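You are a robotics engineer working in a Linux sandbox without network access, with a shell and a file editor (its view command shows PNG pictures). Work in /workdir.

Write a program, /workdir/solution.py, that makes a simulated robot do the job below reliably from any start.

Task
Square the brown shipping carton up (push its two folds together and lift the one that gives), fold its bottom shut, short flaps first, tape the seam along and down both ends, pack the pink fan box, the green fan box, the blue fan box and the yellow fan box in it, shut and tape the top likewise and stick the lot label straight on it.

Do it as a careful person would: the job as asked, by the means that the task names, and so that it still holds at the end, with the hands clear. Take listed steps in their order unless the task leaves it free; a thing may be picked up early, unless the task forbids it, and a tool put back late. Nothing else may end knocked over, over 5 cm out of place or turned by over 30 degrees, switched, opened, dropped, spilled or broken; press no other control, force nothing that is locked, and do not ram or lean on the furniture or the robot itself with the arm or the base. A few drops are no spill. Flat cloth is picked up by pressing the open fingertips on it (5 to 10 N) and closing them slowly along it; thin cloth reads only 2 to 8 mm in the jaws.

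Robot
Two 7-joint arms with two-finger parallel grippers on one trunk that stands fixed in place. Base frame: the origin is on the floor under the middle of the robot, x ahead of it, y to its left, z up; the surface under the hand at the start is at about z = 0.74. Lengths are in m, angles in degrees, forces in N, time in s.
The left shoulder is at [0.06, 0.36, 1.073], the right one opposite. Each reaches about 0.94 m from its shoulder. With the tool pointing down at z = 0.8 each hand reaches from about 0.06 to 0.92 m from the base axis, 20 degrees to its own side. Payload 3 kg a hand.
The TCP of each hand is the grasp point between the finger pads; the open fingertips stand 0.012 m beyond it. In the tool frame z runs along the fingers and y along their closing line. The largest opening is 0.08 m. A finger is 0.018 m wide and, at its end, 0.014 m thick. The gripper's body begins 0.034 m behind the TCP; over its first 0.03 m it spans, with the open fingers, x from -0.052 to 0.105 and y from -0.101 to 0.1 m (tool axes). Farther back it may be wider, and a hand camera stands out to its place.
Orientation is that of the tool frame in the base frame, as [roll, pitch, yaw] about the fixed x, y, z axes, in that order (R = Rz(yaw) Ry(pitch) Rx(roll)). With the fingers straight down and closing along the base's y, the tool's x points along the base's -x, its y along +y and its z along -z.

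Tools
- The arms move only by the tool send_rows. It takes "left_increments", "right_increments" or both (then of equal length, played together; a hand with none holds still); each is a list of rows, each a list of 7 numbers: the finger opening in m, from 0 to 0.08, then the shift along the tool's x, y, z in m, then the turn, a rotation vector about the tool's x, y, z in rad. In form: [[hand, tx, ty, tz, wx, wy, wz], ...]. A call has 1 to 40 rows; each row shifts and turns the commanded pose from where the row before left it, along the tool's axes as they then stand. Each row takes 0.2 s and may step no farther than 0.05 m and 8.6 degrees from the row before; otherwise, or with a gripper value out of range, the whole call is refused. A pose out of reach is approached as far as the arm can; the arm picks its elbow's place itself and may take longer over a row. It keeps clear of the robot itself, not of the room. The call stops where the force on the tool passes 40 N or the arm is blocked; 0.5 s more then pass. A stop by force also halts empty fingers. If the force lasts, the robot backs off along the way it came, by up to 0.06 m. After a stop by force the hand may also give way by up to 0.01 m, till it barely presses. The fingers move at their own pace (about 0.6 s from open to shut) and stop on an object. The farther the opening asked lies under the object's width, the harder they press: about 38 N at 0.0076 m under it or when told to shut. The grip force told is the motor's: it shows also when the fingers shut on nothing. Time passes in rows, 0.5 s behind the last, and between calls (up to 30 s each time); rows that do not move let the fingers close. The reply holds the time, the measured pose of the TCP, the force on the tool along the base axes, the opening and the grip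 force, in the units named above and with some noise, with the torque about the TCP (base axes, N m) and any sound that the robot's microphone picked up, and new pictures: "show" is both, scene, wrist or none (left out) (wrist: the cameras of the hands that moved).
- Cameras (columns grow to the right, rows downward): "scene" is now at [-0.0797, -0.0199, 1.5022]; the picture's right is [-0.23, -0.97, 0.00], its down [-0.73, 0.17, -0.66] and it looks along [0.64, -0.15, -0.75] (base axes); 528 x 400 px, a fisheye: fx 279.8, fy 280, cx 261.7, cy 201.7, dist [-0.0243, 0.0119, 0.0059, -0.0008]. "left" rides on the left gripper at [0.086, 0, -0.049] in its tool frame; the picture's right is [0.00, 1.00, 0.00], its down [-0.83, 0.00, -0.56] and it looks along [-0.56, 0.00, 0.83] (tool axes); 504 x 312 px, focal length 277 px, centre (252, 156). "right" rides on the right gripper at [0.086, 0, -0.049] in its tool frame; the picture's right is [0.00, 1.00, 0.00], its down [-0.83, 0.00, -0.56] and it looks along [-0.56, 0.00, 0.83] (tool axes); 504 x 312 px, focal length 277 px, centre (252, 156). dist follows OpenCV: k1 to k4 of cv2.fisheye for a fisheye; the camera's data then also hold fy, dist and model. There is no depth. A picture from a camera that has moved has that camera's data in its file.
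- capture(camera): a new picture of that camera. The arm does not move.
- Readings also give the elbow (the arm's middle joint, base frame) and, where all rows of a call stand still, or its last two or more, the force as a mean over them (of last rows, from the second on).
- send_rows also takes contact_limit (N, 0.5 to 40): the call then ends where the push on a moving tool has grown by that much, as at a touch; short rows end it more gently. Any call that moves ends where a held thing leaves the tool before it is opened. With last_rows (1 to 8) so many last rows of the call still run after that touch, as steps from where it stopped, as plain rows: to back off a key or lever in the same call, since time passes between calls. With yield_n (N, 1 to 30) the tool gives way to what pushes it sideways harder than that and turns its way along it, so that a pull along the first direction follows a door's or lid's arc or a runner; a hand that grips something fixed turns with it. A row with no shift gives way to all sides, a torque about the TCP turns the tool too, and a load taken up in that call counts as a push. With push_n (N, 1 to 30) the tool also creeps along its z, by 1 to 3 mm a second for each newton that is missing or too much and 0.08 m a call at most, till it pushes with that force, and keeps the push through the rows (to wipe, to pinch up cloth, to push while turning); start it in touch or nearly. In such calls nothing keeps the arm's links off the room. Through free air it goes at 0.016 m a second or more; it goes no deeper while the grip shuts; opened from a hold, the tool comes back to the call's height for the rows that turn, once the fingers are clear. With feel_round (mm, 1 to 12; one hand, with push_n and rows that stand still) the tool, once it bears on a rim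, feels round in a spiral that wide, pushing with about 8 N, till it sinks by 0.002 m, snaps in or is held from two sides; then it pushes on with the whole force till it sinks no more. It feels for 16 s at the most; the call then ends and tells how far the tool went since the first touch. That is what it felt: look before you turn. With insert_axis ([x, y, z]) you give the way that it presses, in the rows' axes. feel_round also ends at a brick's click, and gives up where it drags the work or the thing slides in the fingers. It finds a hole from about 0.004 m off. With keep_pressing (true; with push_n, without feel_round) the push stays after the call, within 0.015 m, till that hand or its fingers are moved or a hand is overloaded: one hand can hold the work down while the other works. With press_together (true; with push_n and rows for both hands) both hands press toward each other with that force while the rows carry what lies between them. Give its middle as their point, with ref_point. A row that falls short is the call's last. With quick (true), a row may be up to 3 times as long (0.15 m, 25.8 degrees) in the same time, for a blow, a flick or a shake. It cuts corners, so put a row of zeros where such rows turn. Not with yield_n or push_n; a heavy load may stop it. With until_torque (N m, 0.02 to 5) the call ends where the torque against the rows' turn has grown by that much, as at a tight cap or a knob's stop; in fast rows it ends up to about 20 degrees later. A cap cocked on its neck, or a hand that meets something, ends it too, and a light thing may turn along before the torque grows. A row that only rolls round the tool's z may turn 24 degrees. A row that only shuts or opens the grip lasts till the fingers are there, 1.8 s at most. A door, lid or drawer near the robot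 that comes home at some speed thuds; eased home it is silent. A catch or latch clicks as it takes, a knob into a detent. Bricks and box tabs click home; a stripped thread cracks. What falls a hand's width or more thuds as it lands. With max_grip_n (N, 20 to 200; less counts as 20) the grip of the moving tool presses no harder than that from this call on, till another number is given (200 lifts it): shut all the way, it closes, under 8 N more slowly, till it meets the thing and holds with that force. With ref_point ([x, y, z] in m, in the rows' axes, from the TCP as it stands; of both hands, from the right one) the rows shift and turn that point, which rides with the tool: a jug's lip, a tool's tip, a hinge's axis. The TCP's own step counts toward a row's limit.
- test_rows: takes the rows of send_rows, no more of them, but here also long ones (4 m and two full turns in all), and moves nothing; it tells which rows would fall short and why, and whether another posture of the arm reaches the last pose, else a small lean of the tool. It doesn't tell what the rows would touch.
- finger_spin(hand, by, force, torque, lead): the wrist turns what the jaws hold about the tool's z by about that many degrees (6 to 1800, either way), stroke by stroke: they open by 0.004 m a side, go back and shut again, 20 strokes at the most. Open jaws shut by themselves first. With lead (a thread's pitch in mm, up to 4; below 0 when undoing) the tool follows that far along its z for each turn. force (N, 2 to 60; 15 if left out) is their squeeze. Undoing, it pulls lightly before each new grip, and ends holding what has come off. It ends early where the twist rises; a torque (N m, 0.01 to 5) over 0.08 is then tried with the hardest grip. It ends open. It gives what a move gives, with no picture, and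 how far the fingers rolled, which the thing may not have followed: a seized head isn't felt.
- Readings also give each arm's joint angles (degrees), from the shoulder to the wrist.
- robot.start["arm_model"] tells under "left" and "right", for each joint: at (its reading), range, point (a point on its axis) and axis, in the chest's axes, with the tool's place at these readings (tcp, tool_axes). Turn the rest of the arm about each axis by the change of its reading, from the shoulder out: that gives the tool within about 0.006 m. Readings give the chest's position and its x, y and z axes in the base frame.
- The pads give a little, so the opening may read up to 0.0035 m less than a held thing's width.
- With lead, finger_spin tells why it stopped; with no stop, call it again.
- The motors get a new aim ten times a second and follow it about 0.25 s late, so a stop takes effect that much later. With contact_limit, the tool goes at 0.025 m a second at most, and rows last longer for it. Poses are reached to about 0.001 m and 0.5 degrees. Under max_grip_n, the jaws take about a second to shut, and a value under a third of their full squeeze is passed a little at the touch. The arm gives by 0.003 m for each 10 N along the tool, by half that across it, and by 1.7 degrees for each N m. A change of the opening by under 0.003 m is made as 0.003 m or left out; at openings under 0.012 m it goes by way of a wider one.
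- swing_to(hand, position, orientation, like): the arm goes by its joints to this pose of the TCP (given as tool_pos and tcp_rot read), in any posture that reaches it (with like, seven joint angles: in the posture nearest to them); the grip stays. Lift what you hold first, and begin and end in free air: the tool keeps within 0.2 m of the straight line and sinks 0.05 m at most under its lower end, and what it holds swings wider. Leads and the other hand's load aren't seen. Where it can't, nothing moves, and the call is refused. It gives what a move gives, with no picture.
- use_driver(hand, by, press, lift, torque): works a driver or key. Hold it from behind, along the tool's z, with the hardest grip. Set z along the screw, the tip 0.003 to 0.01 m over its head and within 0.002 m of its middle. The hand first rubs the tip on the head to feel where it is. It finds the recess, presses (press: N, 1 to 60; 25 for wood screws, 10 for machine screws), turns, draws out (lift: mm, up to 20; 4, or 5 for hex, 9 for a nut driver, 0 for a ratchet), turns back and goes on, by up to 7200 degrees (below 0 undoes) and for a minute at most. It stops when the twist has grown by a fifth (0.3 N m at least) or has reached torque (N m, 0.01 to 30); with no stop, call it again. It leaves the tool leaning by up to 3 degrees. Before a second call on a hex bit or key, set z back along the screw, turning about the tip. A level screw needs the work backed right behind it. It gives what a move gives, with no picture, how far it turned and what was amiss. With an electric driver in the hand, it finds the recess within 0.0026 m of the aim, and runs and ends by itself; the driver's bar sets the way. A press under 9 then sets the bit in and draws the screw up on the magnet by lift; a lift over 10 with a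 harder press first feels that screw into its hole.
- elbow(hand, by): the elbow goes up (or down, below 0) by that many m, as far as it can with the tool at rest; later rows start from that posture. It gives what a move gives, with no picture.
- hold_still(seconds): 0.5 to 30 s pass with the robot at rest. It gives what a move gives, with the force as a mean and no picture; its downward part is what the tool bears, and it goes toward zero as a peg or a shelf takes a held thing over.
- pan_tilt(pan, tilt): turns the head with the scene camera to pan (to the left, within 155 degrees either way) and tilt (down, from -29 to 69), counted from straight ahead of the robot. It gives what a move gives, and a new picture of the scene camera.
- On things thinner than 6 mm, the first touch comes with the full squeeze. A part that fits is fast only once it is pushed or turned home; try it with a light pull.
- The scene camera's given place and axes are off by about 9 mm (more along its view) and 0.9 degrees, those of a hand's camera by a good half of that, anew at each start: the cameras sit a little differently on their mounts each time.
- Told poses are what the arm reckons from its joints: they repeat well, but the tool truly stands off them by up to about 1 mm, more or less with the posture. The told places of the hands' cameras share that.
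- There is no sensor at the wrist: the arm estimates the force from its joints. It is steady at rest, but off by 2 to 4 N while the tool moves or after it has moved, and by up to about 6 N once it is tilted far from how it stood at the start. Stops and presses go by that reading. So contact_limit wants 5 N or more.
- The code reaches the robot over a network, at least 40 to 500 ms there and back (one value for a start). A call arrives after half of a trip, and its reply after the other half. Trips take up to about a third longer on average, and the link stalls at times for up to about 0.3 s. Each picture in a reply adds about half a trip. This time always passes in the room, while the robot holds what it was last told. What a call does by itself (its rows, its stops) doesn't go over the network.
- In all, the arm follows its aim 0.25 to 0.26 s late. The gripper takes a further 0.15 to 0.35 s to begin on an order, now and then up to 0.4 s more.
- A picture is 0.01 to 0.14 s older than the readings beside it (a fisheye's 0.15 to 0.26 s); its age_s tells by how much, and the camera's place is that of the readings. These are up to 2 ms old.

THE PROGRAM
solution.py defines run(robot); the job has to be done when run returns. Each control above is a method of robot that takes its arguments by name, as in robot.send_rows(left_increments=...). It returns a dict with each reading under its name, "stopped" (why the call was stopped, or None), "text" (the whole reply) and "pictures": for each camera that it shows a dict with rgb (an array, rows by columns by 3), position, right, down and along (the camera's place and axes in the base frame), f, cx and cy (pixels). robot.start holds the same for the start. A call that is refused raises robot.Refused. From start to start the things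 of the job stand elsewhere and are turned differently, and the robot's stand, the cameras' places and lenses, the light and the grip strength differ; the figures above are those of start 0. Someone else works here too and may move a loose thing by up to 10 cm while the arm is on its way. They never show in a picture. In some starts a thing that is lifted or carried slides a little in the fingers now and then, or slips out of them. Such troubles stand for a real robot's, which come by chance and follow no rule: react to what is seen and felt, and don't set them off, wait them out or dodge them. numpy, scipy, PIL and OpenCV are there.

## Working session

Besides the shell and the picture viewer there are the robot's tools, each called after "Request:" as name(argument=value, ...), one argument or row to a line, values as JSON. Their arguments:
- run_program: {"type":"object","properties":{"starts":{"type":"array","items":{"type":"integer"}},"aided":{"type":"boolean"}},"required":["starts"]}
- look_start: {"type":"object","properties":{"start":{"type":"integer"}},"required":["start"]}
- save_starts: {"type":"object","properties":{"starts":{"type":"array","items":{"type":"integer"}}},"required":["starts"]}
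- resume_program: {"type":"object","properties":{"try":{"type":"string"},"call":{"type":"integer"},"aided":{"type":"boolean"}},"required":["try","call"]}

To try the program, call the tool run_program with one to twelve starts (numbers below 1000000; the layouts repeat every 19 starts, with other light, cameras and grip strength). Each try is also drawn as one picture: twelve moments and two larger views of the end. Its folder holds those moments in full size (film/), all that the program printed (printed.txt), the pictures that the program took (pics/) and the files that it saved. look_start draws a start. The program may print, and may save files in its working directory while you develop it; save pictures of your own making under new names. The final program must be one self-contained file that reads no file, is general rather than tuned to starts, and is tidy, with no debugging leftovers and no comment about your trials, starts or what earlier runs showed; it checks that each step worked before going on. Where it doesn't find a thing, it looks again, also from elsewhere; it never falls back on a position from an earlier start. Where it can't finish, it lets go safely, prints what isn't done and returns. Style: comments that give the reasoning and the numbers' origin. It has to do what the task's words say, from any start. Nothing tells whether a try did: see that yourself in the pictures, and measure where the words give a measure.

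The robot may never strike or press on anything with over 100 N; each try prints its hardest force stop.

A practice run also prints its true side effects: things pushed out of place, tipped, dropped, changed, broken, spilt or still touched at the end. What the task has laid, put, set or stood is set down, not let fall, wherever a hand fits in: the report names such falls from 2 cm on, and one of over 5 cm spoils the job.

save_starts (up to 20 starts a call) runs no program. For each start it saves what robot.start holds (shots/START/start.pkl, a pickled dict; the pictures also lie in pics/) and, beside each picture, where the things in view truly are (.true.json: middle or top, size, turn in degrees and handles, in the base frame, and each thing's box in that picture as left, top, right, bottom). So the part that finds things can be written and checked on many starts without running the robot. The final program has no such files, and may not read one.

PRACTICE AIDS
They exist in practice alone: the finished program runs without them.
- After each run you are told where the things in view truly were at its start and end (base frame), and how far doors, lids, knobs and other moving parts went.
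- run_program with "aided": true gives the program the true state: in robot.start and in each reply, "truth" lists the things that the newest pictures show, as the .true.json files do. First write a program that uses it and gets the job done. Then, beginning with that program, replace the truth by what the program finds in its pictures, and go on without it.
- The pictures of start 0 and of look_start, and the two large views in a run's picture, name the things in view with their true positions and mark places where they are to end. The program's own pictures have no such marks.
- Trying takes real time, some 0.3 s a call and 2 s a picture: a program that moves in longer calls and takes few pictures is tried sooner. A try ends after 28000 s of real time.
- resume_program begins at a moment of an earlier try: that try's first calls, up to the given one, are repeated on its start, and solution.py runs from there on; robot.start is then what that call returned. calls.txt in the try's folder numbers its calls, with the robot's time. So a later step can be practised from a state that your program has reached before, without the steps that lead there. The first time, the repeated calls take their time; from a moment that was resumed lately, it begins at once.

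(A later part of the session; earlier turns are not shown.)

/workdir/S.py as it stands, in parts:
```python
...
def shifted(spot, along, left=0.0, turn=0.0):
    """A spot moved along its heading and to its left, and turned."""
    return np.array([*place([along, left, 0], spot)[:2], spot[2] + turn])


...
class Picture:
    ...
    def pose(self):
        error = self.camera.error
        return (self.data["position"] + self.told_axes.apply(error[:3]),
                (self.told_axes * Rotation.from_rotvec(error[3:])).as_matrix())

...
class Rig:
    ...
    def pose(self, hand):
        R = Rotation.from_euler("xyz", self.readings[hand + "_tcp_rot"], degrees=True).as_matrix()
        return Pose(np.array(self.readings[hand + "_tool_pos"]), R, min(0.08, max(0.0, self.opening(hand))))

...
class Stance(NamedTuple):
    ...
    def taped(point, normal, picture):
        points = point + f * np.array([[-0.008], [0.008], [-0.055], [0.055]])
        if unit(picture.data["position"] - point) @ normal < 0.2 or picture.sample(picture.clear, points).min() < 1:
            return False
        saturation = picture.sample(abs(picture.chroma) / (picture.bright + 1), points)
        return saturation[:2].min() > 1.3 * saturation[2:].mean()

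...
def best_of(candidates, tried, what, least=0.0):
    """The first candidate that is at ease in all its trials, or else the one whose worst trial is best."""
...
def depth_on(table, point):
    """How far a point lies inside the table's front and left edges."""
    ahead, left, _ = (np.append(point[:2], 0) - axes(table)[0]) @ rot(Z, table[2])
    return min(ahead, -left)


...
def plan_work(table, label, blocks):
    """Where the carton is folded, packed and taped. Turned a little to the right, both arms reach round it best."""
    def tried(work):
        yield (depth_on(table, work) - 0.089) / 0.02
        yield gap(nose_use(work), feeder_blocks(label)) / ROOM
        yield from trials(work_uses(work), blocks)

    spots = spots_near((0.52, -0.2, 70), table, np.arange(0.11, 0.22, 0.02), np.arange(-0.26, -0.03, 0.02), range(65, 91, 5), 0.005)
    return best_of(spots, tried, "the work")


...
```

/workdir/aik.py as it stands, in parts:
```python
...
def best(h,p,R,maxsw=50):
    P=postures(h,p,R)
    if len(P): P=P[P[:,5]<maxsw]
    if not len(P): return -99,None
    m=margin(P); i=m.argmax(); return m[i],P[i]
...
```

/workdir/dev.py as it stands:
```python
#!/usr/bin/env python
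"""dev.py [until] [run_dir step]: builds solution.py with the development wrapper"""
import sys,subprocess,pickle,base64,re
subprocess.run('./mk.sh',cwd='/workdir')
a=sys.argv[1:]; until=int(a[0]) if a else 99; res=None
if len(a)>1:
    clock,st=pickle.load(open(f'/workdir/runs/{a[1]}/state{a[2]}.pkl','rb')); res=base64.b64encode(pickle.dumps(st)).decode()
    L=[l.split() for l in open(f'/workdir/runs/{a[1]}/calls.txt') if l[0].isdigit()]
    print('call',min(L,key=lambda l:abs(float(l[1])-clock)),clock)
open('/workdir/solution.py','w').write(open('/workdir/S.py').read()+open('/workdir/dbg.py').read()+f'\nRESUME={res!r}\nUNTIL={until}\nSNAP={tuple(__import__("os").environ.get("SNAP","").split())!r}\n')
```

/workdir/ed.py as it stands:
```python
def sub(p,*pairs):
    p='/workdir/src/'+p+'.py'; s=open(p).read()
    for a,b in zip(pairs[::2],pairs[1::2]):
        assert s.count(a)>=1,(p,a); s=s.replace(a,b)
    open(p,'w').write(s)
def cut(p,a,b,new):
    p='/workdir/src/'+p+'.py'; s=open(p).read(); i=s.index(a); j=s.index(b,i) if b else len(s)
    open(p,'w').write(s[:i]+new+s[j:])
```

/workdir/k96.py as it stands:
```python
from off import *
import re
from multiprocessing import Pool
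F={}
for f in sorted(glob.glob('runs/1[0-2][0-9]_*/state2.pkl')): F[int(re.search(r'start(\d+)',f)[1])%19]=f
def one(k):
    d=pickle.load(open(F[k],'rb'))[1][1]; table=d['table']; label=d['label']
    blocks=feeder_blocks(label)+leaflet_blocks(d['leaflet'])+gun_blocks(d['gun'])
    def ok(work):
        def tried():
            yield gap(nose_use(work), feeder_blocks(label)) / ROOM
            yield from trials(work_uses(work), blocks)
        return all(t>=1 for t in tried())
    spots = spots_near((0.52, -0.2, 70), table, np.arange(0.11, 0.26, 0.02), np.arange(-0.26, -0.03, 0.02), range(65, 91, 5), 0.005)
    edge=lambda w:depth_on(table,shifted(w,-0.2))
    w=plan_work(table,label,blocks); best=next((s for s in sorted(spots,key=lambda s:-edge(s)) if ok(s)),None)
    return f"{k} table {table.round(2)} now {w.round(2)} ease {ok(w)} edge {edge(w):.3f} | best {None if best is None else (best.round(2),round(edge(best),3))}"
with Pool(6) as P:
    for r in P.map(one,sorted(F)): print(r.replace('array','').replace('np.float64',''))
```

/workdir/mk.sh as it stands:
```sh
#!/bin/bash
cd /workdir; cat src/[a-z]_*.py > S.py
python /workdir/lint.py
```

```bash
cd /workdir && python - <<'E'
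from ed import *
sub('f_plan','''    """Where the carton is folded, packed and taped. Turned a little to the right, both arms reach round it best."""
''','''    """Where the carton is folded, packed and taped.

    Turned a little to the right, both arms reach round it best; but the gun, 0.2 from its middle, should be well over the table.
    """
''','''    return best_of(spots, tried, "the work")''','''    spots.sort(key=lambda work: max(0, math.ceil((0.11 - depth_on(table, shifted(work, -0.2))) / 0.02)))
    return best_of(spots, tried, "the work")''')
E
./mk.sh; sed -i 's/; best=next.*/; best=None/' k96.py; python k96.py | cut -d'|' -f1
```

```text
0 table [0.42 0.28 0.  ] now [ 0.57 -0.18 80.  ] ease True edge 0.115 
1 table [0.31 0.38 0.5 ] now [ 0.47 -0.18 80.  ] ease True edge 0.114 
2 table [0.47 0.33 0.  ] now [ 0.6  -0.16 90.  ] ease True edge 0.130 
3 table [0.32 0.43 0.  ] now [ 0.47 -0.2  80.  ] ease True edge 0.115 
4 table [0.37 0.48 0.  ] now [ 0.5  -0.18 85.  ] ease True edge 0.113 
5 table [0.47 0.44 0.  ] now [ 0.6  -0.16 85.  ] ease True edge 0.113 
6 table [0.47 0.43 0.  ] now [ 0.6  -0.16 85.  ] ease True edge 0.113 
7 table [0.37 0.29 0.  ] now [ 0.54 -0.2  75.  ] ease True edge 0.118 
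8 table [0.41 0.28 0.5 ] now [ 0.57 -0.18 80.  ] ease True edge 0.114 
9 table [0.42 0.43 0.  ] now [ 0.55 -0.2  85.  ] ease True edge 0.113 
10 table [0.42 0.29 0.  ] now [ 0.57 -0.18 80.  ] ease True edge 0.115 
11 table [0.37 0.44 0.  ] now [ 0.52 -0.18 85.  ] ease True edge 0.133 
12 table [0.37 0.34 0.5 ] now [ 0.52 -0.2  85.  ] ease True edge 0.131 
13 table [0.37 0.44 0.  ] now [ 0.5  -0.18 85.  ] ease True edge 0.113 
14 table [0.42 0.44 0.  ] now [ 0.55 -0.2  85.  ] ease True edge 0.113 
15 table [0.47 0.34 0.  ] now [ 0.6  -0.16 85.  ] ease True edge 0.113 
16 table [0.32 0.39 0.  ] now [ 0.45 -0.1  90.  ] ease True edge 0.130 
17 table [0.42 0.39 0.  ] now [ 0.55 -0.2  85.  ] ease True edge 0.113 
18 table [0.47 0.44 0.  ] now [ 0.6  -0.16 85.  ] ease True edge 0.113 
```

```bash
cd /workdir && ./dev.py && cat > lt.sh <<'E'
#!/bin/bash
for r in runs/$1_*; do echo "== $r $(grep -o 'work \[[^]]*\]' $r/log.txt | tail -1)"; grep -h "LETGO\|TROUBLE" $r/log.txt | sed 's/<run_path>\.//; s/.*run_path>\.//; s/(the readings.*)//; s/a move ended early (stopped in //; s/; the commanded pose.*)//; s/the force on the tool //' | cut -c1-190; done
E
chmod +x lt.sh
```

```text
(no output)
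```

Request:
run_program(
  starts=[114,115,116,42,119,102,122,124,110,130,131,50],
  aided=true,
)

```text
start 114: the program ran to its end; ended at 800 s after 416 calls; force stops 1, the hardest at 56 N; side effects: pk gun on the floor; picture: runs/131_start114/film.png
truly, at the start (base frame, m): brown shipping carton middle [0.519, -0.296, 0.742], turned -88.0 degrees; pink fan box middle [0.613, -0.118, 0.759], turned -167.0 degrees; brown shipping carton inside top [0.474, -0.298, 0.828], turned -88.0 degrees; green fan box middle [0.51, -0.023, 0.759], turned 9.0 degrees; blue fan box middle [0.646, 0.09, 0.759], turned 178.0 degrees; yellow fan box middle [0.855, 0.087, 0.759], turned -49.0 degrees; lot label middle [0.762, -0.162, 0.815], turned -75.0 degrees; brown shipping carton back wall middle [0.526, -0.466, 0.752], turned to 178.0 degrees (shut 90.0, open 0.0); brown shipping carton back bottom flap middle [0.432, -0.47, 0.752], turned to 0.0 degrees (shut 90.0, open 0.0); brown shipping carton back top flap middle [0.62, -0.462, 0.752], turned to 0.0 degrees (shut 90.0, open 0.0); brown shipping carton left wall middle [0.517, -0.261, 0.749], turned to 2.0 degrees (shut 90.0, open 0.0); brown shipping carton front bottom flap middle [0.425, -0.3, 0.742], turned to 0.0 degrees (shut 90.0, open 0.0); brown shipping carton front top flap middle [0.612, -0.292, 0.742], turned to 0.0 degrees (shut 90.0, open 0.0); brown shipping carton left bottom flap middle [0.427, -0.265, 0.749], turned to 0.0 degrees (shut 90.0, open 0.0); brown shipping carton left top flap middle [0.607, -0.257, 0.749], turned to 0.0 degrees (shut 90.0, open 0.0); label feeder middle [0.787, -0.156, 0.777], turned -75.0 degrees
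truly, at the end (base frame, m): brown shipping carton middle [0.492, -0.145, 0.876], turned -97.0 degrees; pink fan box middle [0.541, 0.229, 0.759], turned -180.0 degrees; brown shipping carton inside top [0.578, -0.155, 0.921], turned -97.0 degrees; green fan box middle [0.481, 0.08, 0.759], turned 90.0 degrees; blue fan box middle [0.661, 0.141, 0.759], turned 180.0 degrees; yellow fan box middle [0.855, 0.087, 0.759], turned -49.0 degrees; lot label middle [0.762, -0.162, 0.815], turned -75.0 degrees
truly, parts that move: brown shipping carton back wall turns from 90 (shut) to 0 (open) degrees: 178 at the start, 45.9 to 178 on the way, 92.3 at the end; brown shipping carton back bottom flap turns from 90 (shut) to 0 (open) degrees: 0 at the start, 0 to 81.7 on the way, 47.1 at the end; brown shipping carton back top flap turns from 90 (shut) to 0 (open) degrees: 0 at the start, 0 to 1.4 on the way, 1.4 at the end; brown shipping carton left wall turns from 90 (shut) to 0 (open) degrees: 2 at the start, 2 to 134.1 on the way, 87.7 at the end; brown shipping carton front bottom flap turns from 90 (shut) to 0 (open) degrees: 0 at the start, 0 to 79.9 on the way, 45.2 at the end; brown shipping carton front top flap turns from 90 (shut) to 0 (open) degrees: 0 at the start, 0 to 1.3 on the way, 0.7 at the end; brown shipping carton left bottom flap turns from 90 (shut) to 0 (open) degrees: 0 at the start, 0 to 148 on the way, 89.5 at the end; brown shipping carton left top flap turns from 90 (shut) to 0 (open) degrees: 0 at the start, 0 to 0.1 on the way, 0.1 at the end
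Trying again because a move ended early (stopped in row 12 (right hand): the held thing left the tool; the commanded pose is now the measured one).
Trying again because a move ended early (stopped in row 21 (right hand): the force on the tool passed its limit at 56 N (the readings are from after the stop); the commanded pose is now the measured one).
Trying again because the tape gun was not found.
TROUBLE in 5 tape the bottom : the tape gun was not found

start 115: the program ran to its end; ended at 1365 s after 645 calls; force stops 0; side effects: none; picture: runs/131_start115/film.png
truly, at the start (base frame, m): brown shipping carton middle [0.462, -0.144, 0.742], turned -88.0 degrees; pink fan box middle [0.398, 0.064, 0.759], turned 102.0 degrees; brown shipping carton inside top [0.417, -0.145, 0.828], turned -88.0 degrees; green fan box middle [0.539, 0.058, 0.759], turned -1.0 degrees; blue fan box middle [0.525, 0.198, 0.759], turned 21.0 degrees; yellow fan box middle [0.72, 0.128, 0.759], turned -143.0 degrees; lot label middle [0.678, -0.048, 0.815], turned -76.0 degrees; brown shipping carton back top flap middle [0.561, -0.311, 0.752], turned to 0.0 degrees (shut 90.0, open 0.0); brown shipping carton back wall middle [0.467, -0.314, 0.752], turned to 178.0 degrees (shut 90.0, open 0.0); brown shipping carton front top flap middle [0.555, -0.141, 0.742], turned to 0.0 degrees (shut 90.0, open 0.0); brown shipping carton left top flap middle [0.55, -0.106, 0.749], turned to 0.0 degrees (shut 90.0, open 0.0); leaflet middle [0.894, -0.255, 0.873], turned -88.0 degrees; brown shipping carton left wall middle [0.461, -0.109, 0.749], turned to 2.0 degrees (shut 90.0, open 0.0); brown shipping carton back bottom flap middle [0.373, -0.316, 0.752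], turned to 0.0 degrees (shut 90.0, open 0.0); label feeder middle [0.703, -0.042, 0.777], turned -76.0 degrees; red tape gun middle [0.544, -0.579, 0.769], turned 7.0 degrees
truly, at the end (base frame, m): brown shipping carton middle [0.53, -0.346, 0.792], turned -105.0 degrees; lot label middle [0.48, -0.342, 0.845], turned 165.0 degrees; brown shipping carton right top flap middle [0.424, -0.403, 0.839], turned to 89.9 degrees (shut 90.0, open 0.0); brown shipping carton right wall middle [0.414, -0.445, 0.792], turned to 88.1 degrees (shut 90.0, open 0.0); brown shipping carton back top flap middle [0.402, -0.318, 0.843], turned to 90.2 degrees (shut 90.0, open 0.0); brown shipping carton front top flap middle [0.488, -0.335, 0.843], turned to 90.2 degrees (shut 90.0, open 0.0); red tape gun middle [0.534, -0.585, 0.769], turned 7.0 degrees
truly, parts that move: brown shipping carton back top flap turns from 90 (shut) to 0 (open) degrees: 0 at the start, 0 to 90.3 on the way, 90.2 at the end; brown shipping carton back wall turns from 90 (shut) to 0 (open) degrees: 178 at the start, 45.6 to 178 on the way, 91.9 at the end; brown shipping carton front top flap turns from 90 (shut) to 0 (open) degrees: 0 at the start, 0 to 90.3 on the way, 90.2 at the end; brown shipping carton left top flap turns from 90 (shut) to 0 (open) degrees: 0 at the start, 0 to 93.4 on the way, 89.9 at the end; brown shipping carton left wall turns from 90 (shut) to 0 (open) degrees: 2 at the start, 2 to 134.4 on the way, 88.1 at the end; brown shipping carton back bottom flap turns from 90 (shut) to 0 (open) degrees: 0 at the start, 0 to 90.3 on the way, 90 at the end; brown shipping carton left bottom flap turns from 90 (shut) to 0 (open) degrees: 0 at the start, 0 to 149.4 on the way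, 89.8 at the end; brown shipping carton front bottom flap turns from 90 (shut) to 0 (open) degrees: 0 at the start, 0 to 90.3 on the way, 90.1 at the end
all steps done 1365.1

start 116: the program ran to its end; ended at 1697 s after 765 calls; force stops 0; side effects: none; picture: runs/131_start116/film.png
truly, at the start (base frame, m): brown shipping carton middle [0.7, -0.261, 0.742], turned -89.0 degrees; pink fan box middle [0.568, -0.053, 0.759], turned 172.0 degrees; brown shipping carton inside top [0.656, -0.262, 0.828], turned -89.0 degrees; green fan box middle [0.562, 0.035, 0.759], turned -10.0 degrees; blue fan box middle [0.626, 0.207, 0.759], turned -40.0 degrees; yellow fan box middle [0.84, 0.187, 0.759], turned -49.0 degrees; lot label middle [0.775, 0.003, 0.815], turned -65.0 degrees; label feeder middle [0.799, 0.013, 0.777], turned -65.0 degrees; brown shipping carton left bottom flap middle [0.609, -0.227, 0.749], turned to 0.0 degrees (shut 90.0, open 0.0); brown shipping carton front bottom flap middle [0.606, -0.263, 0.742], turned to 0.0 degrees (shut 90.0, open 0.0); brown shipping carton back bottom flap middle [0.61, -0.432, 0.752], turned to 0.0 degrees (shut 90.0, open 0.0); brown shipping carton left wall middle [0.699, -0.225, 0.749], turned to 2.0 degrees (shut 90.0, open 0.0); brown shipping carton back wall middle [0.704, -0.43, 0.752], turned to 178.0 degrees (shut 90.0, open 0.0); brown shipping carton left top flap middle [0.789, -0.223, 0.749], turned to 0.0 degrees (shut 90.0, open 0.0); brown shipping carton front top flap middle [0.794, -0.258, 0.742], turned to 0.0 degrees (shut 90.0, open 0.0)
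truly, at the end (base frame, m): brown shipping carton middle [0.715, 0.172, 0.792], turned -97.0 degrees; lot label middle [0.669, 0.166, 0.845], turned 174.0 degrees; brown shipping carton left top flap middle [0.639, 0.258, 0.839], turned to 89.8 degrees (shut 90.0, open 0.0); brown shipping carton back top flap middle [0.585, 0.182, 0.843], turned to 90.1 degrees (shut 90.0, open 0.0); brown shipping carton back wall middle [0.542, 0.187, 0.792], turned to 92.0 degrees (shut 90.0, open 0.0); brown shipping carton left wall middle [0.642, 0.301, 0.792], turned to 88.0 degrees (shut 90.0, open 0.0)
truly, parts that move: brown shipping carton left bottom flap turns from 90 (shut) to 0 (open) degrees: 0 at the start, 0 to 149.3 on the way, 89.7 at the end; brown shipping carton front bottom flap turns from 90 (shut) to 0 (open) degrees: 0 at the start, 0 to 90.3 on the way, 90 at the end; brown shipping carton back bottom flap turns from 90 (shut) to 0 (open) degrees: 0 at the start, 0 to 90.3 on the way, 90 at the end; brown shipping carton left wall turns from 90 (shut) to 0 (open) degrees: 2 at the start, 2 to 134.5 on the way, 88 at the end; brown shipping carton back wall turns from 90 (shut) to 0 (open) degrees: 178 at the start, 45.5 to 178 on the way, 92 at the end; brown shipping carton left top flap turns from 90 (shut) to 0 (open) degrees: 0 at the start, 0 to 93.4 on the way, 89.8 at the end; brown shipping carton front top flap turns from 90 (shut) to 0 (open) degrees: 0 at the start, 0 to 90.3 on the way, 90.1 at the end; brown shipping carton back top flap turns from 90 (shut) to 0 (open) degrees: 0 at the start, 0 to 90.3 on the way, 90.1 at the end
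Trying again because a move ended early (right hand out of reach, approached as far as the arm can).
Trying again because a move ended early (right hand out of reach, approached as far as the arm can).
Trying again because a move ended early (right hand out of reach, approached as far as the arm can).
TROUBLE in 15 stick the label on : a move ended early (right hand out of reach, approached as far as the arm can)

start 42: the program ran to its end; ended at 1084 s after 491 calls; force stops 2, the hardest at 49 N; side effects: pk gun is still touched; picture: runs/131_start42/film.png
truly, at the start (base frame, m): pink fan box middle [0.51, 0.115, 0.759], turned 0.0 degrees; brown shipping carton inside top [0.5, -0.085, 0.828], turned -90.0 degrees; green fan box middle [0.643, 0.307, 0.759], turned 76.0 degrees; blue fan box middle [0.512, 0.334, 0.759], turned 163.0 degrees; yellow fan box middle [0.744, 0.33, 0.759], turned -110.0 degrees; lot label middle [0.695, 0.13, 0.815], turned -90.0 degrees; brown shipping carton left bottom flap middle [0.455, -0.05, 0.749], turned to 0.0 degrees (shut 90.0, open 0.0); brown shipping carton front bottom flap middle [0.451, -0.085, 0.742], turned to 0.0 degrees (shut 90.0, open 0.0); brown shipping carton left wall middle [0.545, -0.05, 0.749], turned to 2.0 degrees (shut 90.0, open 0.0); brown shipping carton back bottom flap middle [0.451, -0.255, 0.752], turned to 0.0 degrees (shut 90.0, open 0.0); brown shipping carton left top flap middle [0.635, -0.05, 0.749], turned to 0.0 degrees (shut 90.0, open 0.0); brown shipping carton front top flap middle [0.639, -0.085, 0.742], turned to 0.0 degrees (shut 90.0, open 0.0); brown shipping carton back wall middle [0.545, -0.255, 0.752], turned to 178.0 degrees (shut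 90.0, open 0.0); label feeder middle [0.721, 0.13, 0.777], turned -90.0 degrees; brown shipping carton back top flap middle [0.639, -0.255, 0.752], turned to 0.0 degrees (shut 90.0, open 0.0)
truly, at the end (base frame, m): brown shipping carton middle [0.42, -0.167, 0.876], turned -96.0 degrees; pink fan box middle [0.418, 0.201, 0.759], turned 90.0 degrees; brown shipping carton inside top [0.507, -0.176, 0.921], turned -96.0 degrees; green fan box middle [0.643, 0.307, 0.759], turned 76.0 degrees; blue fan box middle [0.512, 0.334, 0.759], turned 163.0 degrees; yellow fan box middle [0.744, 0.33, 0.759], turned -110.0 degrees; lot label middle [0.695, 0.13, 0.815], turned -90.0 degrees; red tape gun middle [0.644, -0.523, 0.86], turned -5.0 degrees; brown shipping carton right top flap middle [0.494, -0.3, 0.787], turned to -0.0 degrees (shut 90.0, open 0.0); brown shipping carton back bottom flap middle [0.55, -0.185, 0.927], turned to 90.3 degrees (shut 90.0, open 0.0); brown shipping carton back wall middle [0.593, -0.19, 0.876], turned to 91.6 degrees (shut 90.0, open 0.0); brown shipping carton front bottom flap middle [0.463, -0.172, 0.927], turned to 90.4 degrees (shut 90.0, open 0.0); brown shipping carton back top flap middle [0.592, -0.19, 0.783], turned to 0.4 degrees (shut 90.0, open 0.0); brown shipping carton front top flap middle [0.422, -0.167, 0.783], turned to 1.9 degrees (shut 90.0, open 0.0); brown shipping carton left bottom flap middle [0.513, -0.1, 0.921], turned to 93.2 degrees (shut 90.0, open 0.0)
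truly, parts that move: brown shipping carton left bottom flap turns from 90 (shut) to 0 (open) degrees: 0 at the start, 0 to 153 on the way, 93.2 at the end; brown shipping carton front bottom flap turns from 90 (shut) to 0 (open) degrees: 0 at the start, 0 to 90.4 on the way, 90.4 at the end; brown shipping carton left wall turns from 90 (shut) to 0 (open) degrees: 2 at the start, 2 to 134 on the way, 88.4 at the end; brown shipping carton back bottom flap turns from 90 (shut) to 0 (open) degrees: 0 at the start, 0 to 90.3 on the way, 90.3 at the end; brown shipping carton left top flap turns from 90 (shut) to 0 (open) degrees: 0 at the start, 0 to 0 on the way, 0 at the end; brown shipping carton front top flap turns from 90 (shut) to 0 (open) degrees: 0 at the start, 0 to 2.1 on the way, 1.9 at the end; brown shipping carton back wall turns from 90 (shut) to 0 (open) degrees: 178 at the start, 46 to 178 on the way, 91.6 at the end; brown shipping carton back top flap turns from 90 (shut) to 0 (open) degrees: 0 at the start, -0.1 to 2.5 on the way, 0.4 at the end
Trying again because a move ended early (stopped in row 5 (right hand): the held thing left the tool; the commanded pose is now the measured one).
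Trying again because a move ended early (stopped in row 23 (right hand): the held thing left the tool; the commanded pose is now the measured one).
TROUBLE in 5 tape the bottom : a move ended early (stopped in row 16 (right hand): the force on the tool passed its limit at 44 N (the readings are from after the stop); the commanded pose is now the measured one)

start 119: the program ran to its end; ended at 1536 s after 679 calls; force stops 0; side effects: none; picture: runs/131_start119/film.png
truly, at the start (base frame, m): brown shipping carton middle [0.683, -0.137, 0.742], turned -107.0 degrees; pink fan box middle [0.56, 0.051, 0.759], turned -16.0 degrees; brown shipping carton inside top [0.64, -0.124, 0.828], turned -107.0 degrees; green fan box middle [0.669, 0.16, 0.759], turned 3.0 degrees; blue fan box middle [0.653, 0.298, 0.759], turned -6.0 degrees; yellow fan box middle [0.814, 0.331, 0.759], turned -134.0 degrees; lot label middle [0.814, 0.098, 0.815], turned -79.0 degrees; brown shipping carton back wall middle [0.632, -0.3, 0.752], turned to 178.0 degrees (shut 90.0, open 0.0); brown shipping carton back bottom flap middle [0.543, -0.272, 0.752], turned to 0.0 degrees (shut 90.0, open 0.0); brown shipping carton back top flap middle [0.722, -0.327, 0.752], turned to 0.0 degrees (shut 90.0, open 0.0); brown shipping carton front bottom flap middle [0.593, -0.109, 0.742], turned to 0.0 degrees (shut 90.0, open 0.0); brown shipping carton left wall middle [0.693, -0.104, 0.749], turned to 2.0 degrees (shut 90.0, open 0.0); brown shipping carton left bottom flap middle [0.608, -0.077, 0.749], turned to 0.0 degrees (shut 90.0, open 0.0); brown shipping carton front top flap middle [0.773, -0.165, 0.742], turned to 0.0 degrees (shut 90.0, open 0.0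); brown shipping carton left top flap middle [0.779, -0.131, 0.749], turned to 0.0 degrees (shut 90.0, open 0.0); label feeder middle [0.839, 0.103, 0.777], turned -79.0 degrees
truly, at the end (base frame, m): brown shipping carton middle [0.682, -0.207, 0.792], turned -99.0 degrees; lot label middle [0.638, -0.21, 0.845], turned 170.0 degrees
truly, parts that move: brown shipping carton back wall turns from 90 (shut) to 0 (open) degrees: 178 at the start, 45.4 to 178 on the way, 92.2 at the end; brown shipping carton back bottom flap turns from 90 (shut) to 0 (open) degrees: 0 at the start, 0 to 90.3 on the way, 90 at the end; brown shipping carton back top flap turns from 90 (shut) to 0 (open) degrees: 0 at the start, -0.4 to 90.3 on the way, 90.2 at the end; brown shipping carton front bottom flap turns from 90 (shut) to 0 (open) degrees: 0 at the start, 0 to 90.3 on the way, 90.1 at the end; brown shipping carton left wall turns from 90 (shut) to 0 (open) degrees: 2 at the start, 2 to 134.6 on the way, 87.8 at the end; brown shipping carton left bottom flap turns from 90 (shut) to 0 (open) degrees: 0 at the start, 0 to 151.1 on the way, 89.8 at the end; brown shipping carton front top flap turns from 90 (shut) to 0 (open) degrees: 0 at the start, 0 to 90.3 on the way, 90.2 at the end; brown shipping carton left top flap turns from 90 (shut) to 0 (open) degrees: 0 at the start, 0 to 95 on the way, 89.9 at the end
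all steps done 1535.5

start 102: the program ran to its end; ended at 2026 s after 960 calls; force stops 0; side effects: none; picture: runs/131_start102/film.png
truly, at the start (base frame, m): pink fan box middle [0.53, -0.119, 0.759], turned 0.0 degrees; brown shipping carton inside top [0.517, -0.312, 0.828], turned -83.0 degrees; green fan box middle [0.544, 0.019, 0.759], turned -157.0 degrees; blue fan box middle [0.561, 0.169, 0.759], turned -159.0 degrees; yellow fan box middle [0.765, 0.082, 0.759], turned -47.0 degrees; lot label middle [0.745, -0.101, 0.815], turned -64.0 degrees; brown shipping carton left bottom flap middle [0.468, -0.282, 0.749], turned to 0.0 degrees (shut 90.0, open 0.0); brown shipping carton front bottom flap middle [0.469, -0.318, 0.742], turned to 0.0 degrees (shut 90.0, open 0.0); brown shipping carton left wall middle [0.558, -0.272, 0.749], turned to 2.0 degrees (shut 90.0, open 0.0); brown shipping carton back bottom flap middle [0.488, -0.486, 0.752], turned to 0.0 degrees (shut 90.0, open 0.0); brown shipping carton left top flap middle [0.647, -0.261, 0.749], turned to 0.0 degrees (shut 90.0, open 0.0); brown shipping carton front top flap middle [0.655, -0.296, 0.742], turned to 0.0 degrees (shut 90.0, open 0.0); brown shipping carton back wall middle [0.582, -0.476, 0.752], turned to 178.0 degrees (shut 90.0, open 0.0); brown shipping carton back top flap middle [0.675, -0.465, 0.752], turned to 0.0 degrees (shut 90.0, open 0.0); label feeder middle [0.768, -0.089, 0.777], turned -64.0 degrees
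truly, at the end (base frame, m): brown shipping carton middle [0.687, 0.06, 0.792], turned -115.0 degrees; lot label middle [0.642, 0.072, 0.845], turned 155.0 degrees; brown shipping carton back top flap middle [0.567, 0.112, 0.843], turned to 90.1 degrees (shut 90.0, open 0.0)
truly, parts that move: brown shipping carton left bottom flap turns from 90 (shut) to 0 (open) degrees: 0 at the start, 0 to 149 on the way, 89.8 at the end; brown shipping carton front bottom flap turns from 90 (shut) to 0 (open) degrees: 0 at the start, 0 to 90.3 on the way, 90.1 at the end; brown shipping carton left wall turns from 90 (shut) to 0 (open) degrees: 2 at the start, 2 to 134.9 on the way, 88.2 at the end; brown shipping carton back bottom flap turns from 90 (shut) to 0 (open) degrees: 0 at the start, 0 to 90.3 on the way, 90 at the end; brown shipping carton left top flap turns from 90 (shut) to 0 (open) degrees: 0 at the start, 0 to 93.4 on the way, 89.8 at the end; brown shipping carton front top flap turns from 90 (shut) to 0 (open) degrees: 0 at the start, -0.6 to 90.3 on the way, 90.1 at the end; brown shipping carton back wall turns from 90 (shut) to 0 (open) degrees: 178 at the start, 45.1 to 178 on the way, 91.8 at the end; brown shipping carton back top flap turns from 90 (shut) to 0 (open) degrees: 0 at the start, 0 to 90.3 on the way, 90.1 at the end
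Trying again because a move ended early (stopped in row 4 (right hand): the held thing left the tool; the commanded pose is now the measured one).
all steps done 2026.0

start 122: the program ran to its end; ended at 1695 s after 806 calls; force stops 2, the hardest at 40 N; side effects: none; picture: runs/131_start122/film.png
truly, at the start (base frame, m): pink fan box middle [0.654, -0.112, 0.759], turned -179.0 degrees; brown shipping carton inside top [0.594, -0.313, 0.828], turned -75.0 degrees; green fan box middle [0.506, -0.037, 0.759], turned -13.0 degrees; blue fan box middle [0.622, 0.087, 0.759], turned -164.0 degrees; yellow fan box middle [0.821, 0.072, 0.759], turned -160.0 degrees; lot label middle [0.786, -0.105, 0.815], turned -74.0 degrees; brown shipping carton left bottom flap middle [0.541, -0.29, 0.749], turned to 0.0 degrees (shut 90.0, open 0.0); brown shipping carton front bottom flap middle [0.546, -0.325, 0.742], turned to 0.0 degrees (shut 90.0, open 0.0); brown shipping carton left wall middle [0.628, -0.267, 0.749], turned to 2.0 degrees (shut 90.0, open 0.0); brown shipping carton left top flap middle [0.715, -0.245, 0.749], turned to 0.0 degrees (shut 90.0, open 0.0); brown shipping carton front top flap middle [0.728, -0.278, 0.742], turned to 0.0 degrees (shut 90.0, open 0.0); brown shipping carton back bottom flap middle [0.589, -0.489, 0.752], turned to 0.0 degrees (shut 90.0, open 0.0); brown shipping carton back wall middle [0.68, -0.466, 0.752], turned to 178.0 degrees (shut 90.0, open 0.0); brown shipping carton back top flap middle [0.77, -0.442, 0.752], turned to 0.0 degrees (shut 90.0, open 0.0); label feeder middle [0.811, -0.097, 0.777], turned -74.0 degrees; propeller middle [0.667, 0.765, 0.752], turned -90.0 degrees
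truly, at the end (base frame, m): brown shipping carton middle [0.714, 0.077, 0.792], turned -107.0 degrees; lot label middle [0.669, 0.079, 0.845], turned 163.0 degrees
truly, parts that move: brown shipping carton left bottom flap turns from 90 (shut) to 0 (open) degrees: 0 at the start, 0 to 151.8 on the way, 89.8 at the end; brown shipping carton front bottom flap turns from 90 (shut) to 0 (open) degrees: 0 at the start, 0 to 90.4 on the way, 90.1 at the end; brown shipping carton left wall turns from 90 (shut) to 0 (open) degrees: 2 at the start, 2 to 133.5 on the way, 88.3 at the end; brown shipping carton left top flap turns from 90 (shut) to 0 (open) degrees: 0 at the start, 0 to 94.3 on the way, 89.9 at the end; brown shipping carton front top flap turns from 90 (shut) to 0 (open) degrees: 0 at the start, 0 to 90.3 on the way, 90.1 at the end; brown shipping carton back bottom flap turns from 90 (shut) to 0 (open) degrees: 0 at the start, 0 to 90.3 on the way, 90 at the end; brown shipping carton back wall turns from 90 (shut) to 0 (open) degrees: 178 at the start, 46.5 to 178 on the way, 91.7 at the end; brown shipping carton back top flap turns from 90 (shut) to 0 (open) degrees: 0 at the start, -0.3 to 90.3 on the way, 90.1 at the end
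Trying again because a move ended early (stopped in row 5 (left hand): the force on the tool passed its limit at 40 N (the readings are from after the stop); the commanded pose is now the measured one).
Trying again because a move ended early (stopped in row 5 (left hand): the force on the tool passed its limit at 40 N (the readings are from after the stop); the commanded pose is now the measured one).
all steps done 1694.8

start 124: the program ran to its end; ended at 475 s after 241 calls; force stops 0; side effects: green fan box was let fall 4 cm into its place; picture: runs/131_start124/film.png
truly, at the start (base frame, m): pink fan box middle [0.534, -0.033, 0.759], turned 8.0 degrees; brown shipping carton inside top [0.56, -0.258, 0.828], turned -100.0 degrees; green fan box middle [0.661, 0.0, 0.759], turned -80.0 degrees; blue fan box middle [0.557, 0.18, 0.759], turned 121.0 degrees; yellow fan box middle [0.754, 0.171, 0.759], turned -128.0 degrees; lot label middle [0.773, -0.068, 0.815], turned -107.0 degrees; brown shipping carton left bottom flap middle [0.521, -0.215, 0.749], turned to 0.0 degrees (shut 90.0, open 0.0); brown shipping carton front bottom flap middle [0.511, -0.249, 0.742], turned to 0.0 degrees (shut 90.0, open 0.0); brown shipping carton left wall middle [0.61, -0.23, 0.749], turned to 2.0 degrees (shut 90.0, open 0.0); brown shipping carton back bottom flap middle [0.483, -0.417, 0.752], turned to 0.0 degrees (shut 90.0, open 0.0); brown shipping carton back wall middle [0.576, -0.433, 0.752], turned to 178.0 degrees (shut 90.0, open 0.0); brown shipping carton left top flap middle [0.698, -0.245, 0.749], turned to 0.0 degrees (shut 90.0, open 0.0); brown shipping carton front top flap middle [0.696, -0.281, 0.742], turned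 to 0.0 degrees (shut 90.0, open 0.0); brown shipping carton back top flap middle [0.668, -0.448, 0.752], turned to 0.0 degrees (shut 90.0, open 0.0); label feeder middle [0.798, -0.076, 0.777], turned -107.0 degrees
truly, at the end (base frame, m): brown shipping carton middle [0.604, -0.265, 0.742], turned -100.0 degrees; pink fan box middle [0.534, -0.033, 0.759], turned 8.0 degrees; brown shipping carton inside top [0.56, -0.258, 0.828], turned -100.0 degrees; green fan box middle [0.659, 0.002, 0.759], turned -81.0 degrees; blue fan box middle [0.557, 0.18, 0.759], turned 121.0 degrees; yellow fan box middle [0.754, 0.171, 0.759], turned -128.0 degrees; lot label middle [0.773, -0.068, 0.815], turned -107.0 degrees
truly, parts that move: brown shipping carton left bottom flap turns from 90 (shut) to 0 (open) degrees: 0 at the start, 0 to 0 on the way, 0 at the end; brown shipping carton front bottom flap turns from 90 (shut) to 0 (open) degrees: 0 at the start, 0 to 0 on the way, 0 at the end; brown shipping carton left wall turns from 90 (shut) to 0 (open) degrees: 2 at the start, 2 to 2 on the way, 2 at the end; brown shipping carton back bottom flap turns from 90 (shut) to 0 (open) degrees: 0 at the start, 0 to 0 on the way, 0 at the end; brown shipping carton back wall turns from 90 (shut) to 0 (open) degrees: 178 at the start, 178 to 178 on the way, 178 at the end; brown shipping carton left top flap turns from 90 (shut) to 0 (open) degrees: 0 at the start, 0 to 0 on the way, 0 at the end; brown shipping carton front top flap turns from 90 (shut) to 0 (open) degrees: 0 at the start, 0 to 0 on the way, 0 at the end; brown shipping carton back top flap turns from 90 (shut) to 0 (open) degrees: 0 at the start, 0 to 0 on the way, 0 at the end
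Trying again because the green fan box could not be picked up.
Trying again because the green fan box could not be picked up.
Trying again because the green fan box could not be picked up.
TROUBLE in 1 square the carton up : the green fan box could not be picked up

start 110: the program ran to its end; ended at 1032 s after 511 calls; force stops 0; side effects: none; picture: runs/131_start110/film.png
truly, at the start (base frame, m): pink fan box middle [0.693, -0.043, 0.759], turned -171.0 degrees; brown shipping carton inside top [0.547, -0.259, 0.828], turned -81.0 degrees; green fan box middle [0.694, 0.048, 0.759], turned 2.0 degrees; blue fan box middle [0.597, 0.21, 0.759], turned 145.0 degrees; yellow fan box middle [0.844, 0.184, 0.759], turned 107.0 degrees; lot label middle [0.833, -0.04, 0.815], turned -93.0 degrees; brown shipping carton left bottom flap middle [0.497, -0.232, 0.749], turned to 0.0 degrees (shut 90.0, open 0.0); brown shipping carton front bottom flap middle [0.499, -0.267, 0.742], turned to 0.0 degrees (shut 90.0, open 0.0); brown shipping carton left wall middle [0.586, -0.218, 0.749], turned to 2.0 degrees (shut 90.0, open 0.0); brown shipping carton back bottom flap middle [0.525, -0.435, 0.752], turned to 0.0 degrees (shut 90.0, open 0.0); brown shipping carton left top flap middle [0.675, -0.204, 0.749], turned to 0.0 degrees (shut 90.0, open 0.0); brown shipping carton front top flap middle [0.684, -0.238, 0.742], turned to 0.0 degrees (shut 90.0, open 0.0); brown shipping carton back wall middle [0.618, -0.42, 0.752], turned to 178.0 degrees (shut 90.0, open 0.0); brown shipping carton back top flap middle [0.71, -0.406, 0.752], turned to 0.0 degrees (shut 90.0, open 0.0); label feeder middle [0.859, -0.042, 0.777], turned -93.0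 degrees
truly, at the end (base frame, m): brown shipping carton middle [0.516, -0.148, 0.876], turned -95.0 degrees; pink fan box middle [0.749, 0.113, 0.759], turned -90.0 degrees; brown shipping carton inside top [0.603, -0.155, 0.921], turned -95.0 degrees; green fan box middle [0.572, 0.068, 0.759], turned 46.0 degrees; blue fan box middle [0.597, 0.21, 0.759], turned 145.0 degrees; yellow fan box middle [0.844, 0.184, 0.759], turned 107.0 degrees; lot label middle [0.833, -0.04, 0.815], turned -93.0 degrees
truly, parts that move: brown shipping carton left bottom flap turns from 90 (shut) to 0 (open) degrees: 0 at the start, 0 to 152.3 on the way, 92.7 at the end; brown shipping carton front bottom flap turns from 90 (shut) to 0 (open) degrees: 0 at the start, 0 to 90.4 on the way, 90.4 at the end; brown shipping carton left wall turns from 90 (shut) to 0 (open) degrees: 2 at the start, 2 to 134.1 on the way, 88.5 at the end; brown shipping carton back bottom flap turns from 90 (shut) to 0 (open) degrees: 0 at the start, 0 to 90.3 on the way, 90.3 at the end; brown shipping carton left top flap turns from 90 (shut) to 0 (open) degrees: 0 at the start, 0 to 0 on the way, 0 at the end; brown shipping carton front top flap turns from 90 (shut) to 0 (open) degrees: 0 at the start, 0 to 2.4 on the way, 1.8 at the end; brown shipping carton back wall turns from 90 (shut) to 0 (open) degrees: 178 at the start, 45.9 to 178 on the way, 91.5 at the end; brown shipping carton back top flap turns from 90 (shut) to 0 (open) degrees: 0 at the start, 0 to 1.5 on the way, 0.5 at the end
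Trying again because a move ended early (stopped in row 25 (right hand): the held thing left the tool; the commanded pose is now the measured one).
Trying again because there is no room for the fingers at the tape gun.
Trying again because there is no room for the fingers at the tape gun.
TROUBLE in 5 tape the bottom : there is no room for the fingers at the tape gun

start 130: the program ran to its end; ended at 1589 s after 742 calls; force stops 0; side effects: none; picture: runs/131_start130/film.png
truly, at the start (base frame, m): pink fan box middle [0.431, 0.01, 0.759], turned -11.0 degrees; brown shipping carton inside top [0.451, -0.217, 0.828], turned -4.0 degrees; green fan box middle [0.467, 0.1, 0.759], turned 6.0 degrees; blue fan box middle [0.566, 0.188, 0.759], turned -166.0 degrees; yellow fan box middle [0.808, 0.132, 0.759], turned -78.0 degrees; lot label middle [0.616, 0.031, 0.815], turned -78.0 degrees; brown shipping carton back bottom flap middle [0.617, -0.278, 0.752], turned to 0.0 degrees (shut 90.0, open 0.0); label feeder middle [0.642, 0.037, 0.777], turned -78.0 degrees; brown shipping carton back wall middle [0.624, -0.185, 0.752], turned to 178.0 degrees (shut 90.0, open 0.0); brown shipping carton front bottom flap middle [0.448, -0.266, 0.742], turned to 0.0 degrees (shut 90.0, open 0.0); brown shipping carton left bottom flap middle [0.413, -0.26, 0.749], turned to 0.0 degrees (shut 90.0, open 0.0); brown shipping carton left wall middle [0.419, -0.17, 0.749], turned to 2.0 degrees (shut 90.0, open 0.0); leaflet middle [0.839, -0.327, 0.873], turned -98.0 degrees; red tape gun middle [0.5, -0.541, 0.769], turned 9.0 degrees; brown shipping carton back top flap middle [0.63, -0.091, 0.752], turned to 0.0 degrees (shut 90.0, open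 0.0); brown shipping carton front top flap middle [0.461, -0.079, 0.742], turned to 0.0 degrees (shut 90.0, open 0.0)
truly, at the end (base frame, m): brown shipping carton middle [0.369, -0.095, 0.876], turned -90.0 degrees; pink fan box middle [0.599, 0.32, 0.759], turned 0.0 degrees; brown shipping carton inside top [0.455, -0.096, 0.921], turned -90.0 degrees; green fan box middle [0.42, 0.26, 0.759], turned 0.0 degrees; blue fan box middle [0.566, 0.188, 0.759], turned -166.0 degrees; yellow fan box middle [0.808, 0.132, 0.759], turned -78.0 degrees; lot label middle [0.616, 0.031, 0.815], turned -78.0 degrees; red tape gun middle [0.497, -0.542, 0.769], turned 9.0 degrees
truly, parts that move: brown shipping carton back bottom flap turns from 90 (shut) to 0 (open) degrees: 0 at the start, 0 to 90.4 on the way, 90.3 at the end; brown shipping carton back wall turns from 90 (shut) to 0 (open) degrees: 178 at the start, 46 to 178 on the way, 91.5 at the end; brown shipping carton front bottom flap turns from 90 (shut) to 0 (open) degrees: 0 at the start, 0 to 90.4 on the way, 90.4 at the end; brown shipping carton left bottom flap turns from 90 (shut) to 0 (open) degrees: 0 at the start, 0 to 153.9 on the way, 93.7 at the end; brown shipping carton left wall turns from 90 (shut) to 0 (open) degrees: 2 at the start, 2 to 134 on the way, 88.5 at the end; brown shipping carton back top flap turns from 90 (shut) to 0 (open) degrees: 0 at the start, 0 to 3 on the way, 0.9 at the end; brown shipping carton front top flap turns from 90 (shut) to 0 (open) degrees: 0 at the start, 0 to 1.9 on the way, 1.9 at the end; brown shipping carton left top flap turns from 90 (shut) to 0 (open) degrees: 0 at the start, 0 to 0.4 on the way, 0.2 at the end
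Trying again because the carton is not where it was.
Trying again because the flat carton could not be brought to a free place.
Trying again because a move ended early (left hand out of reach, approached as far as the arm can).
Trying again because a move ended early (left hand out of reach, approached as far as the arm can).
Trying again because a move ended early (left hand out of reach, approached as far as the arm can).
TROUBLE in 5 tape the bottom : a move ended early (left hand out of reach, approached as far as the arm can)

start 131: the program ran to its end; ended at 998 s after 517 calls; force stops 0; side effects: none; picture: runs/131_start131/film.png
truly, at the start (base frame, m): brown shipping carton middle [0.63, -0.227, 0.742], turned -88.0 degrees; pink fan box middle [0.515, -0.002, 0.759], turned 30.0 degrees; brown shipping carton inside top [0.585, -0.229, 0.828], turned -88.0 degrees; green fan box middle [0.585, 0.135, 0.759], turned -2.0 degrees; blue fan box middle [0.63, 0.252, 0.759], turned 162.0 degrees; yellow fan box middle [0.833, 0.141, 0.759], turned -14.0 degrees; lot label middle [0.761, -0.011, 0.815], turned -116.0 degrees; brown shipping carton left wall middle [0.628, -0.192, 0.749], turned to 2.0 degrees (shut 90.0, open 0.0); brown shipping carton left bottom flap middle [0.538, -0.196, 0.749], turned to 0.0 degrees (shut 90.0, open 0.0); brown shipping carton front bottom flap middle [0.536, -0.231, 0.742], turned to 0.0 degrees (shut 90.0, open 0.0); brown shipping carton left top flap middle [0.718, -0.188, 0.749], turned to 0.0 degrees (shut 90.0, open 0.0); brown shipping carton front top flap middle [0.723, -0.223, 0.742], turned to 0.0 degrees (shut 90.0, open 0.0); brown shipping carton back wall middle [0.636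, -0.397, 0.752], turned to 178.0 degrees (shut 90.0, open 0.0); brown shipping carton back bottom flap middle [0.543, -0.401, 0.752], turned to 0.0 degrees (shut 90.0, open 0.0); brown shipping carton back top flap middle [0.73, -0.393, 0.752], turned to 0.0 degrees (shut 90.0, open 0.0); label feeder middle [0.785, -0.022, 0.777], turned -116.0 degrees
truly, at the end (base frame, m): brown shipping carton middle [0.639, -0.216, 0.792], turned -98.0 degrees; pink fan box middle [0.546, -0.297, 0.766], turned 167.0 degrees; brown shipping carton inside top [0.553, -0.205, 0.748], turned -98.0 degrees; green fan box middle [0.577, -0.117, 0.766], turned -1.0 degrees; blue fan box middle [0.553, -0.252, 0.766], turned 167.0 degrees; yellow fan box middle [0.88, 0.113, 0.759], turned -15.0 degrees; lot label middle [0.761, -0.011, 0.815], turned -116.0 degrees; brown shipping carton right top flap middle [0.536, -0.328, 0.882], turned to 0.0 degrees (shut 90.0, open 0.0)
truly, parts that move: brown shipping carton left wall turns from 90 (shut) to 0 (open) degrees: 2 at the start, 2 to 135 on the way, 88.2 at the end; brown shipping carton left bottom flap turns from 90 (shut) to 0 (open) degrees: 0 at the start, 0 to 151.6 on the way, 89.9 at the end; brown shipping carton front bottom flap turns from 90 (shut) to 0 (open) degrees: 0 at the start, 0 to 90.4 on the way, 90.2 at the end; brown shipping carton left top flap turns from 90 (shut) to 0 (open) degrees: 0 at the start, 0 to 0.2 on the way, 0.2 at the end; brown shipping carton front top flap turns from 90 (shut) to 0 (open) degrees: 0 at the start, 0 to 2 on the way, 1 at the end; brown shipping carton back wall turns from 90 (shut) to 0 (open) degrees: 178 at the start, 45 to 178 on the way, 91.8 at the end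; brown shipping carton back bottom flap turns from 90 (shut) to 0 (open) degrees: 0 at the start, 0 to 90.4 on the way, 90.2 at the end; brown shipping carton back top flap turns from 90 (shut) to 0 (open) degrees: 0 at the start, 0 to 2.3 on the way, 1 at the end
Trying again because there is no room for a finger on a fan box.
Trying again because there is no room for a finger on a fan box.
Trying again because there is no room for a finger on a fan box.
TROUBLE in 11 pack the yellow fan box : there is no room for a finger on a fan box

start 50: the program ran to its end; ended at 1357 s after 662 calls; force stops 0; side effects: none; picture: runs/131_start50/film.png
truly, at the start (base frame, m): pink fan box middle [0.439, 0.101, 0.759], turned 125.0 degrees; brown shipping carton inside top [0.43, -0.242, 0.828], turned -73.0 degrees; green fan box middle [0.473, -0.032, 0.759], turned -13.0 degrees; blue fan box middle [0.6, 0.217, 0.759], turned -1.0 degrees; yellow fan box middle [0.758, 0.126, 0.759], turned -173.0 degrees; lot label middle [0.706, -0.044, 0.815], turned -118.0 degrees; brown shipping carton back wall middle [0.523, -0.391, 0.752], turned to 178.0 degrees (shut 90.0, open 0.0); brown shipping carton left wall middle [0.463, -0.195, 0.749], turned to 2.0 degrees (shut 90.0, open 0.0); brown shipping carton front top flap middle [0.563, -0.201, 0.742], turned to 0.0 degrees (shut 90.0, open 0.0); brown shipping carton back top flap middle [0.613, -0.363, 0.752], turned to 0.0 degrees (shut 90.0, open 0.0); brown shipping carton left top flap middle [0.549, -0.168, 0.749], turned to 0.0 degrees (shut 90.0, open 0.0); label feeder middle [0.729, -0.057, 0.777], turned -118.0 degrees; brown shipping carton front bottom flap middle [0.383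, -0.256, 0.742], turned to 0.0 degrees (shut 90.0, open 0.0); brown shipping carton back bottom flap middle [0.434, -0.419, 0.752], turned to 0.0 degrees (shut 90.0, open 0.0); brown shipping carton left bottom flap middle [0.377, -0.222, 0.749], turned to 0.0 degrees (shut 90.0, open 0.0)
truly, at the end (base frame, m): brown shipping carton middle [0.598, -0.196, 0.792], turned -102.0 degrees; lot label middle [0.706, -0.044, 0.815], turned -118.0 degrees
truly, parts that move: brown shipping carton back wall turns from 90 (shut) to 0 (open) degrees: 178 at the start, 46.6 to 178 on the way, 91.9 at the end; brown shipping carton left wall turns from 90 (shut) to 0 (open) degrees: 2 at the start, 2 to 133.4 on the way, 88.1 at the end; brown shipping carton front top flap turns from 90 (shut) to 0 (open) degrees: 0 at the start, 0 to 90.3 on the way, 90.3 at the end; brown shipping carton back top flap turns from 90 (shut) to 0 (open) degrees: 0 at the start, 0 to 90.3 on the way, 90.3 at the end; brown shipping carton left top flap turns from 90 (shut) to 0 (open) degrees: 0 at the start, 0 to 94.9 on the way, 90 at the end; brown shipping carton front bottom flap turns from 90 (shut) to 0 (open) degrees: 0 at the start, 0 to 90.3 on the way, 90.1 at the end; brown shipping carton back bottom flap turns from 90 (shut) to 0 (open) degrees: 0 at the start, 0 to 90.3 on the way, 90 at the end; brown shipping carton left bottom flap turns from 90 (shut) to 0 (open) degrees: 0 at the start, 0 to 150.8 on the way, 89.7 at the end
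Trying again because a move ended early (left hand out of reach, approached as far as the arm can).
Trying again because a move ended early (left hand out of reach, approached as far as the arm can).
Trying again because a move ended early (left hand out of reach, approached as far as the arm can).
TROUBLE in 15 stick the label on : a move ended early (left hand out of reach, approached as far as the arm can)
```

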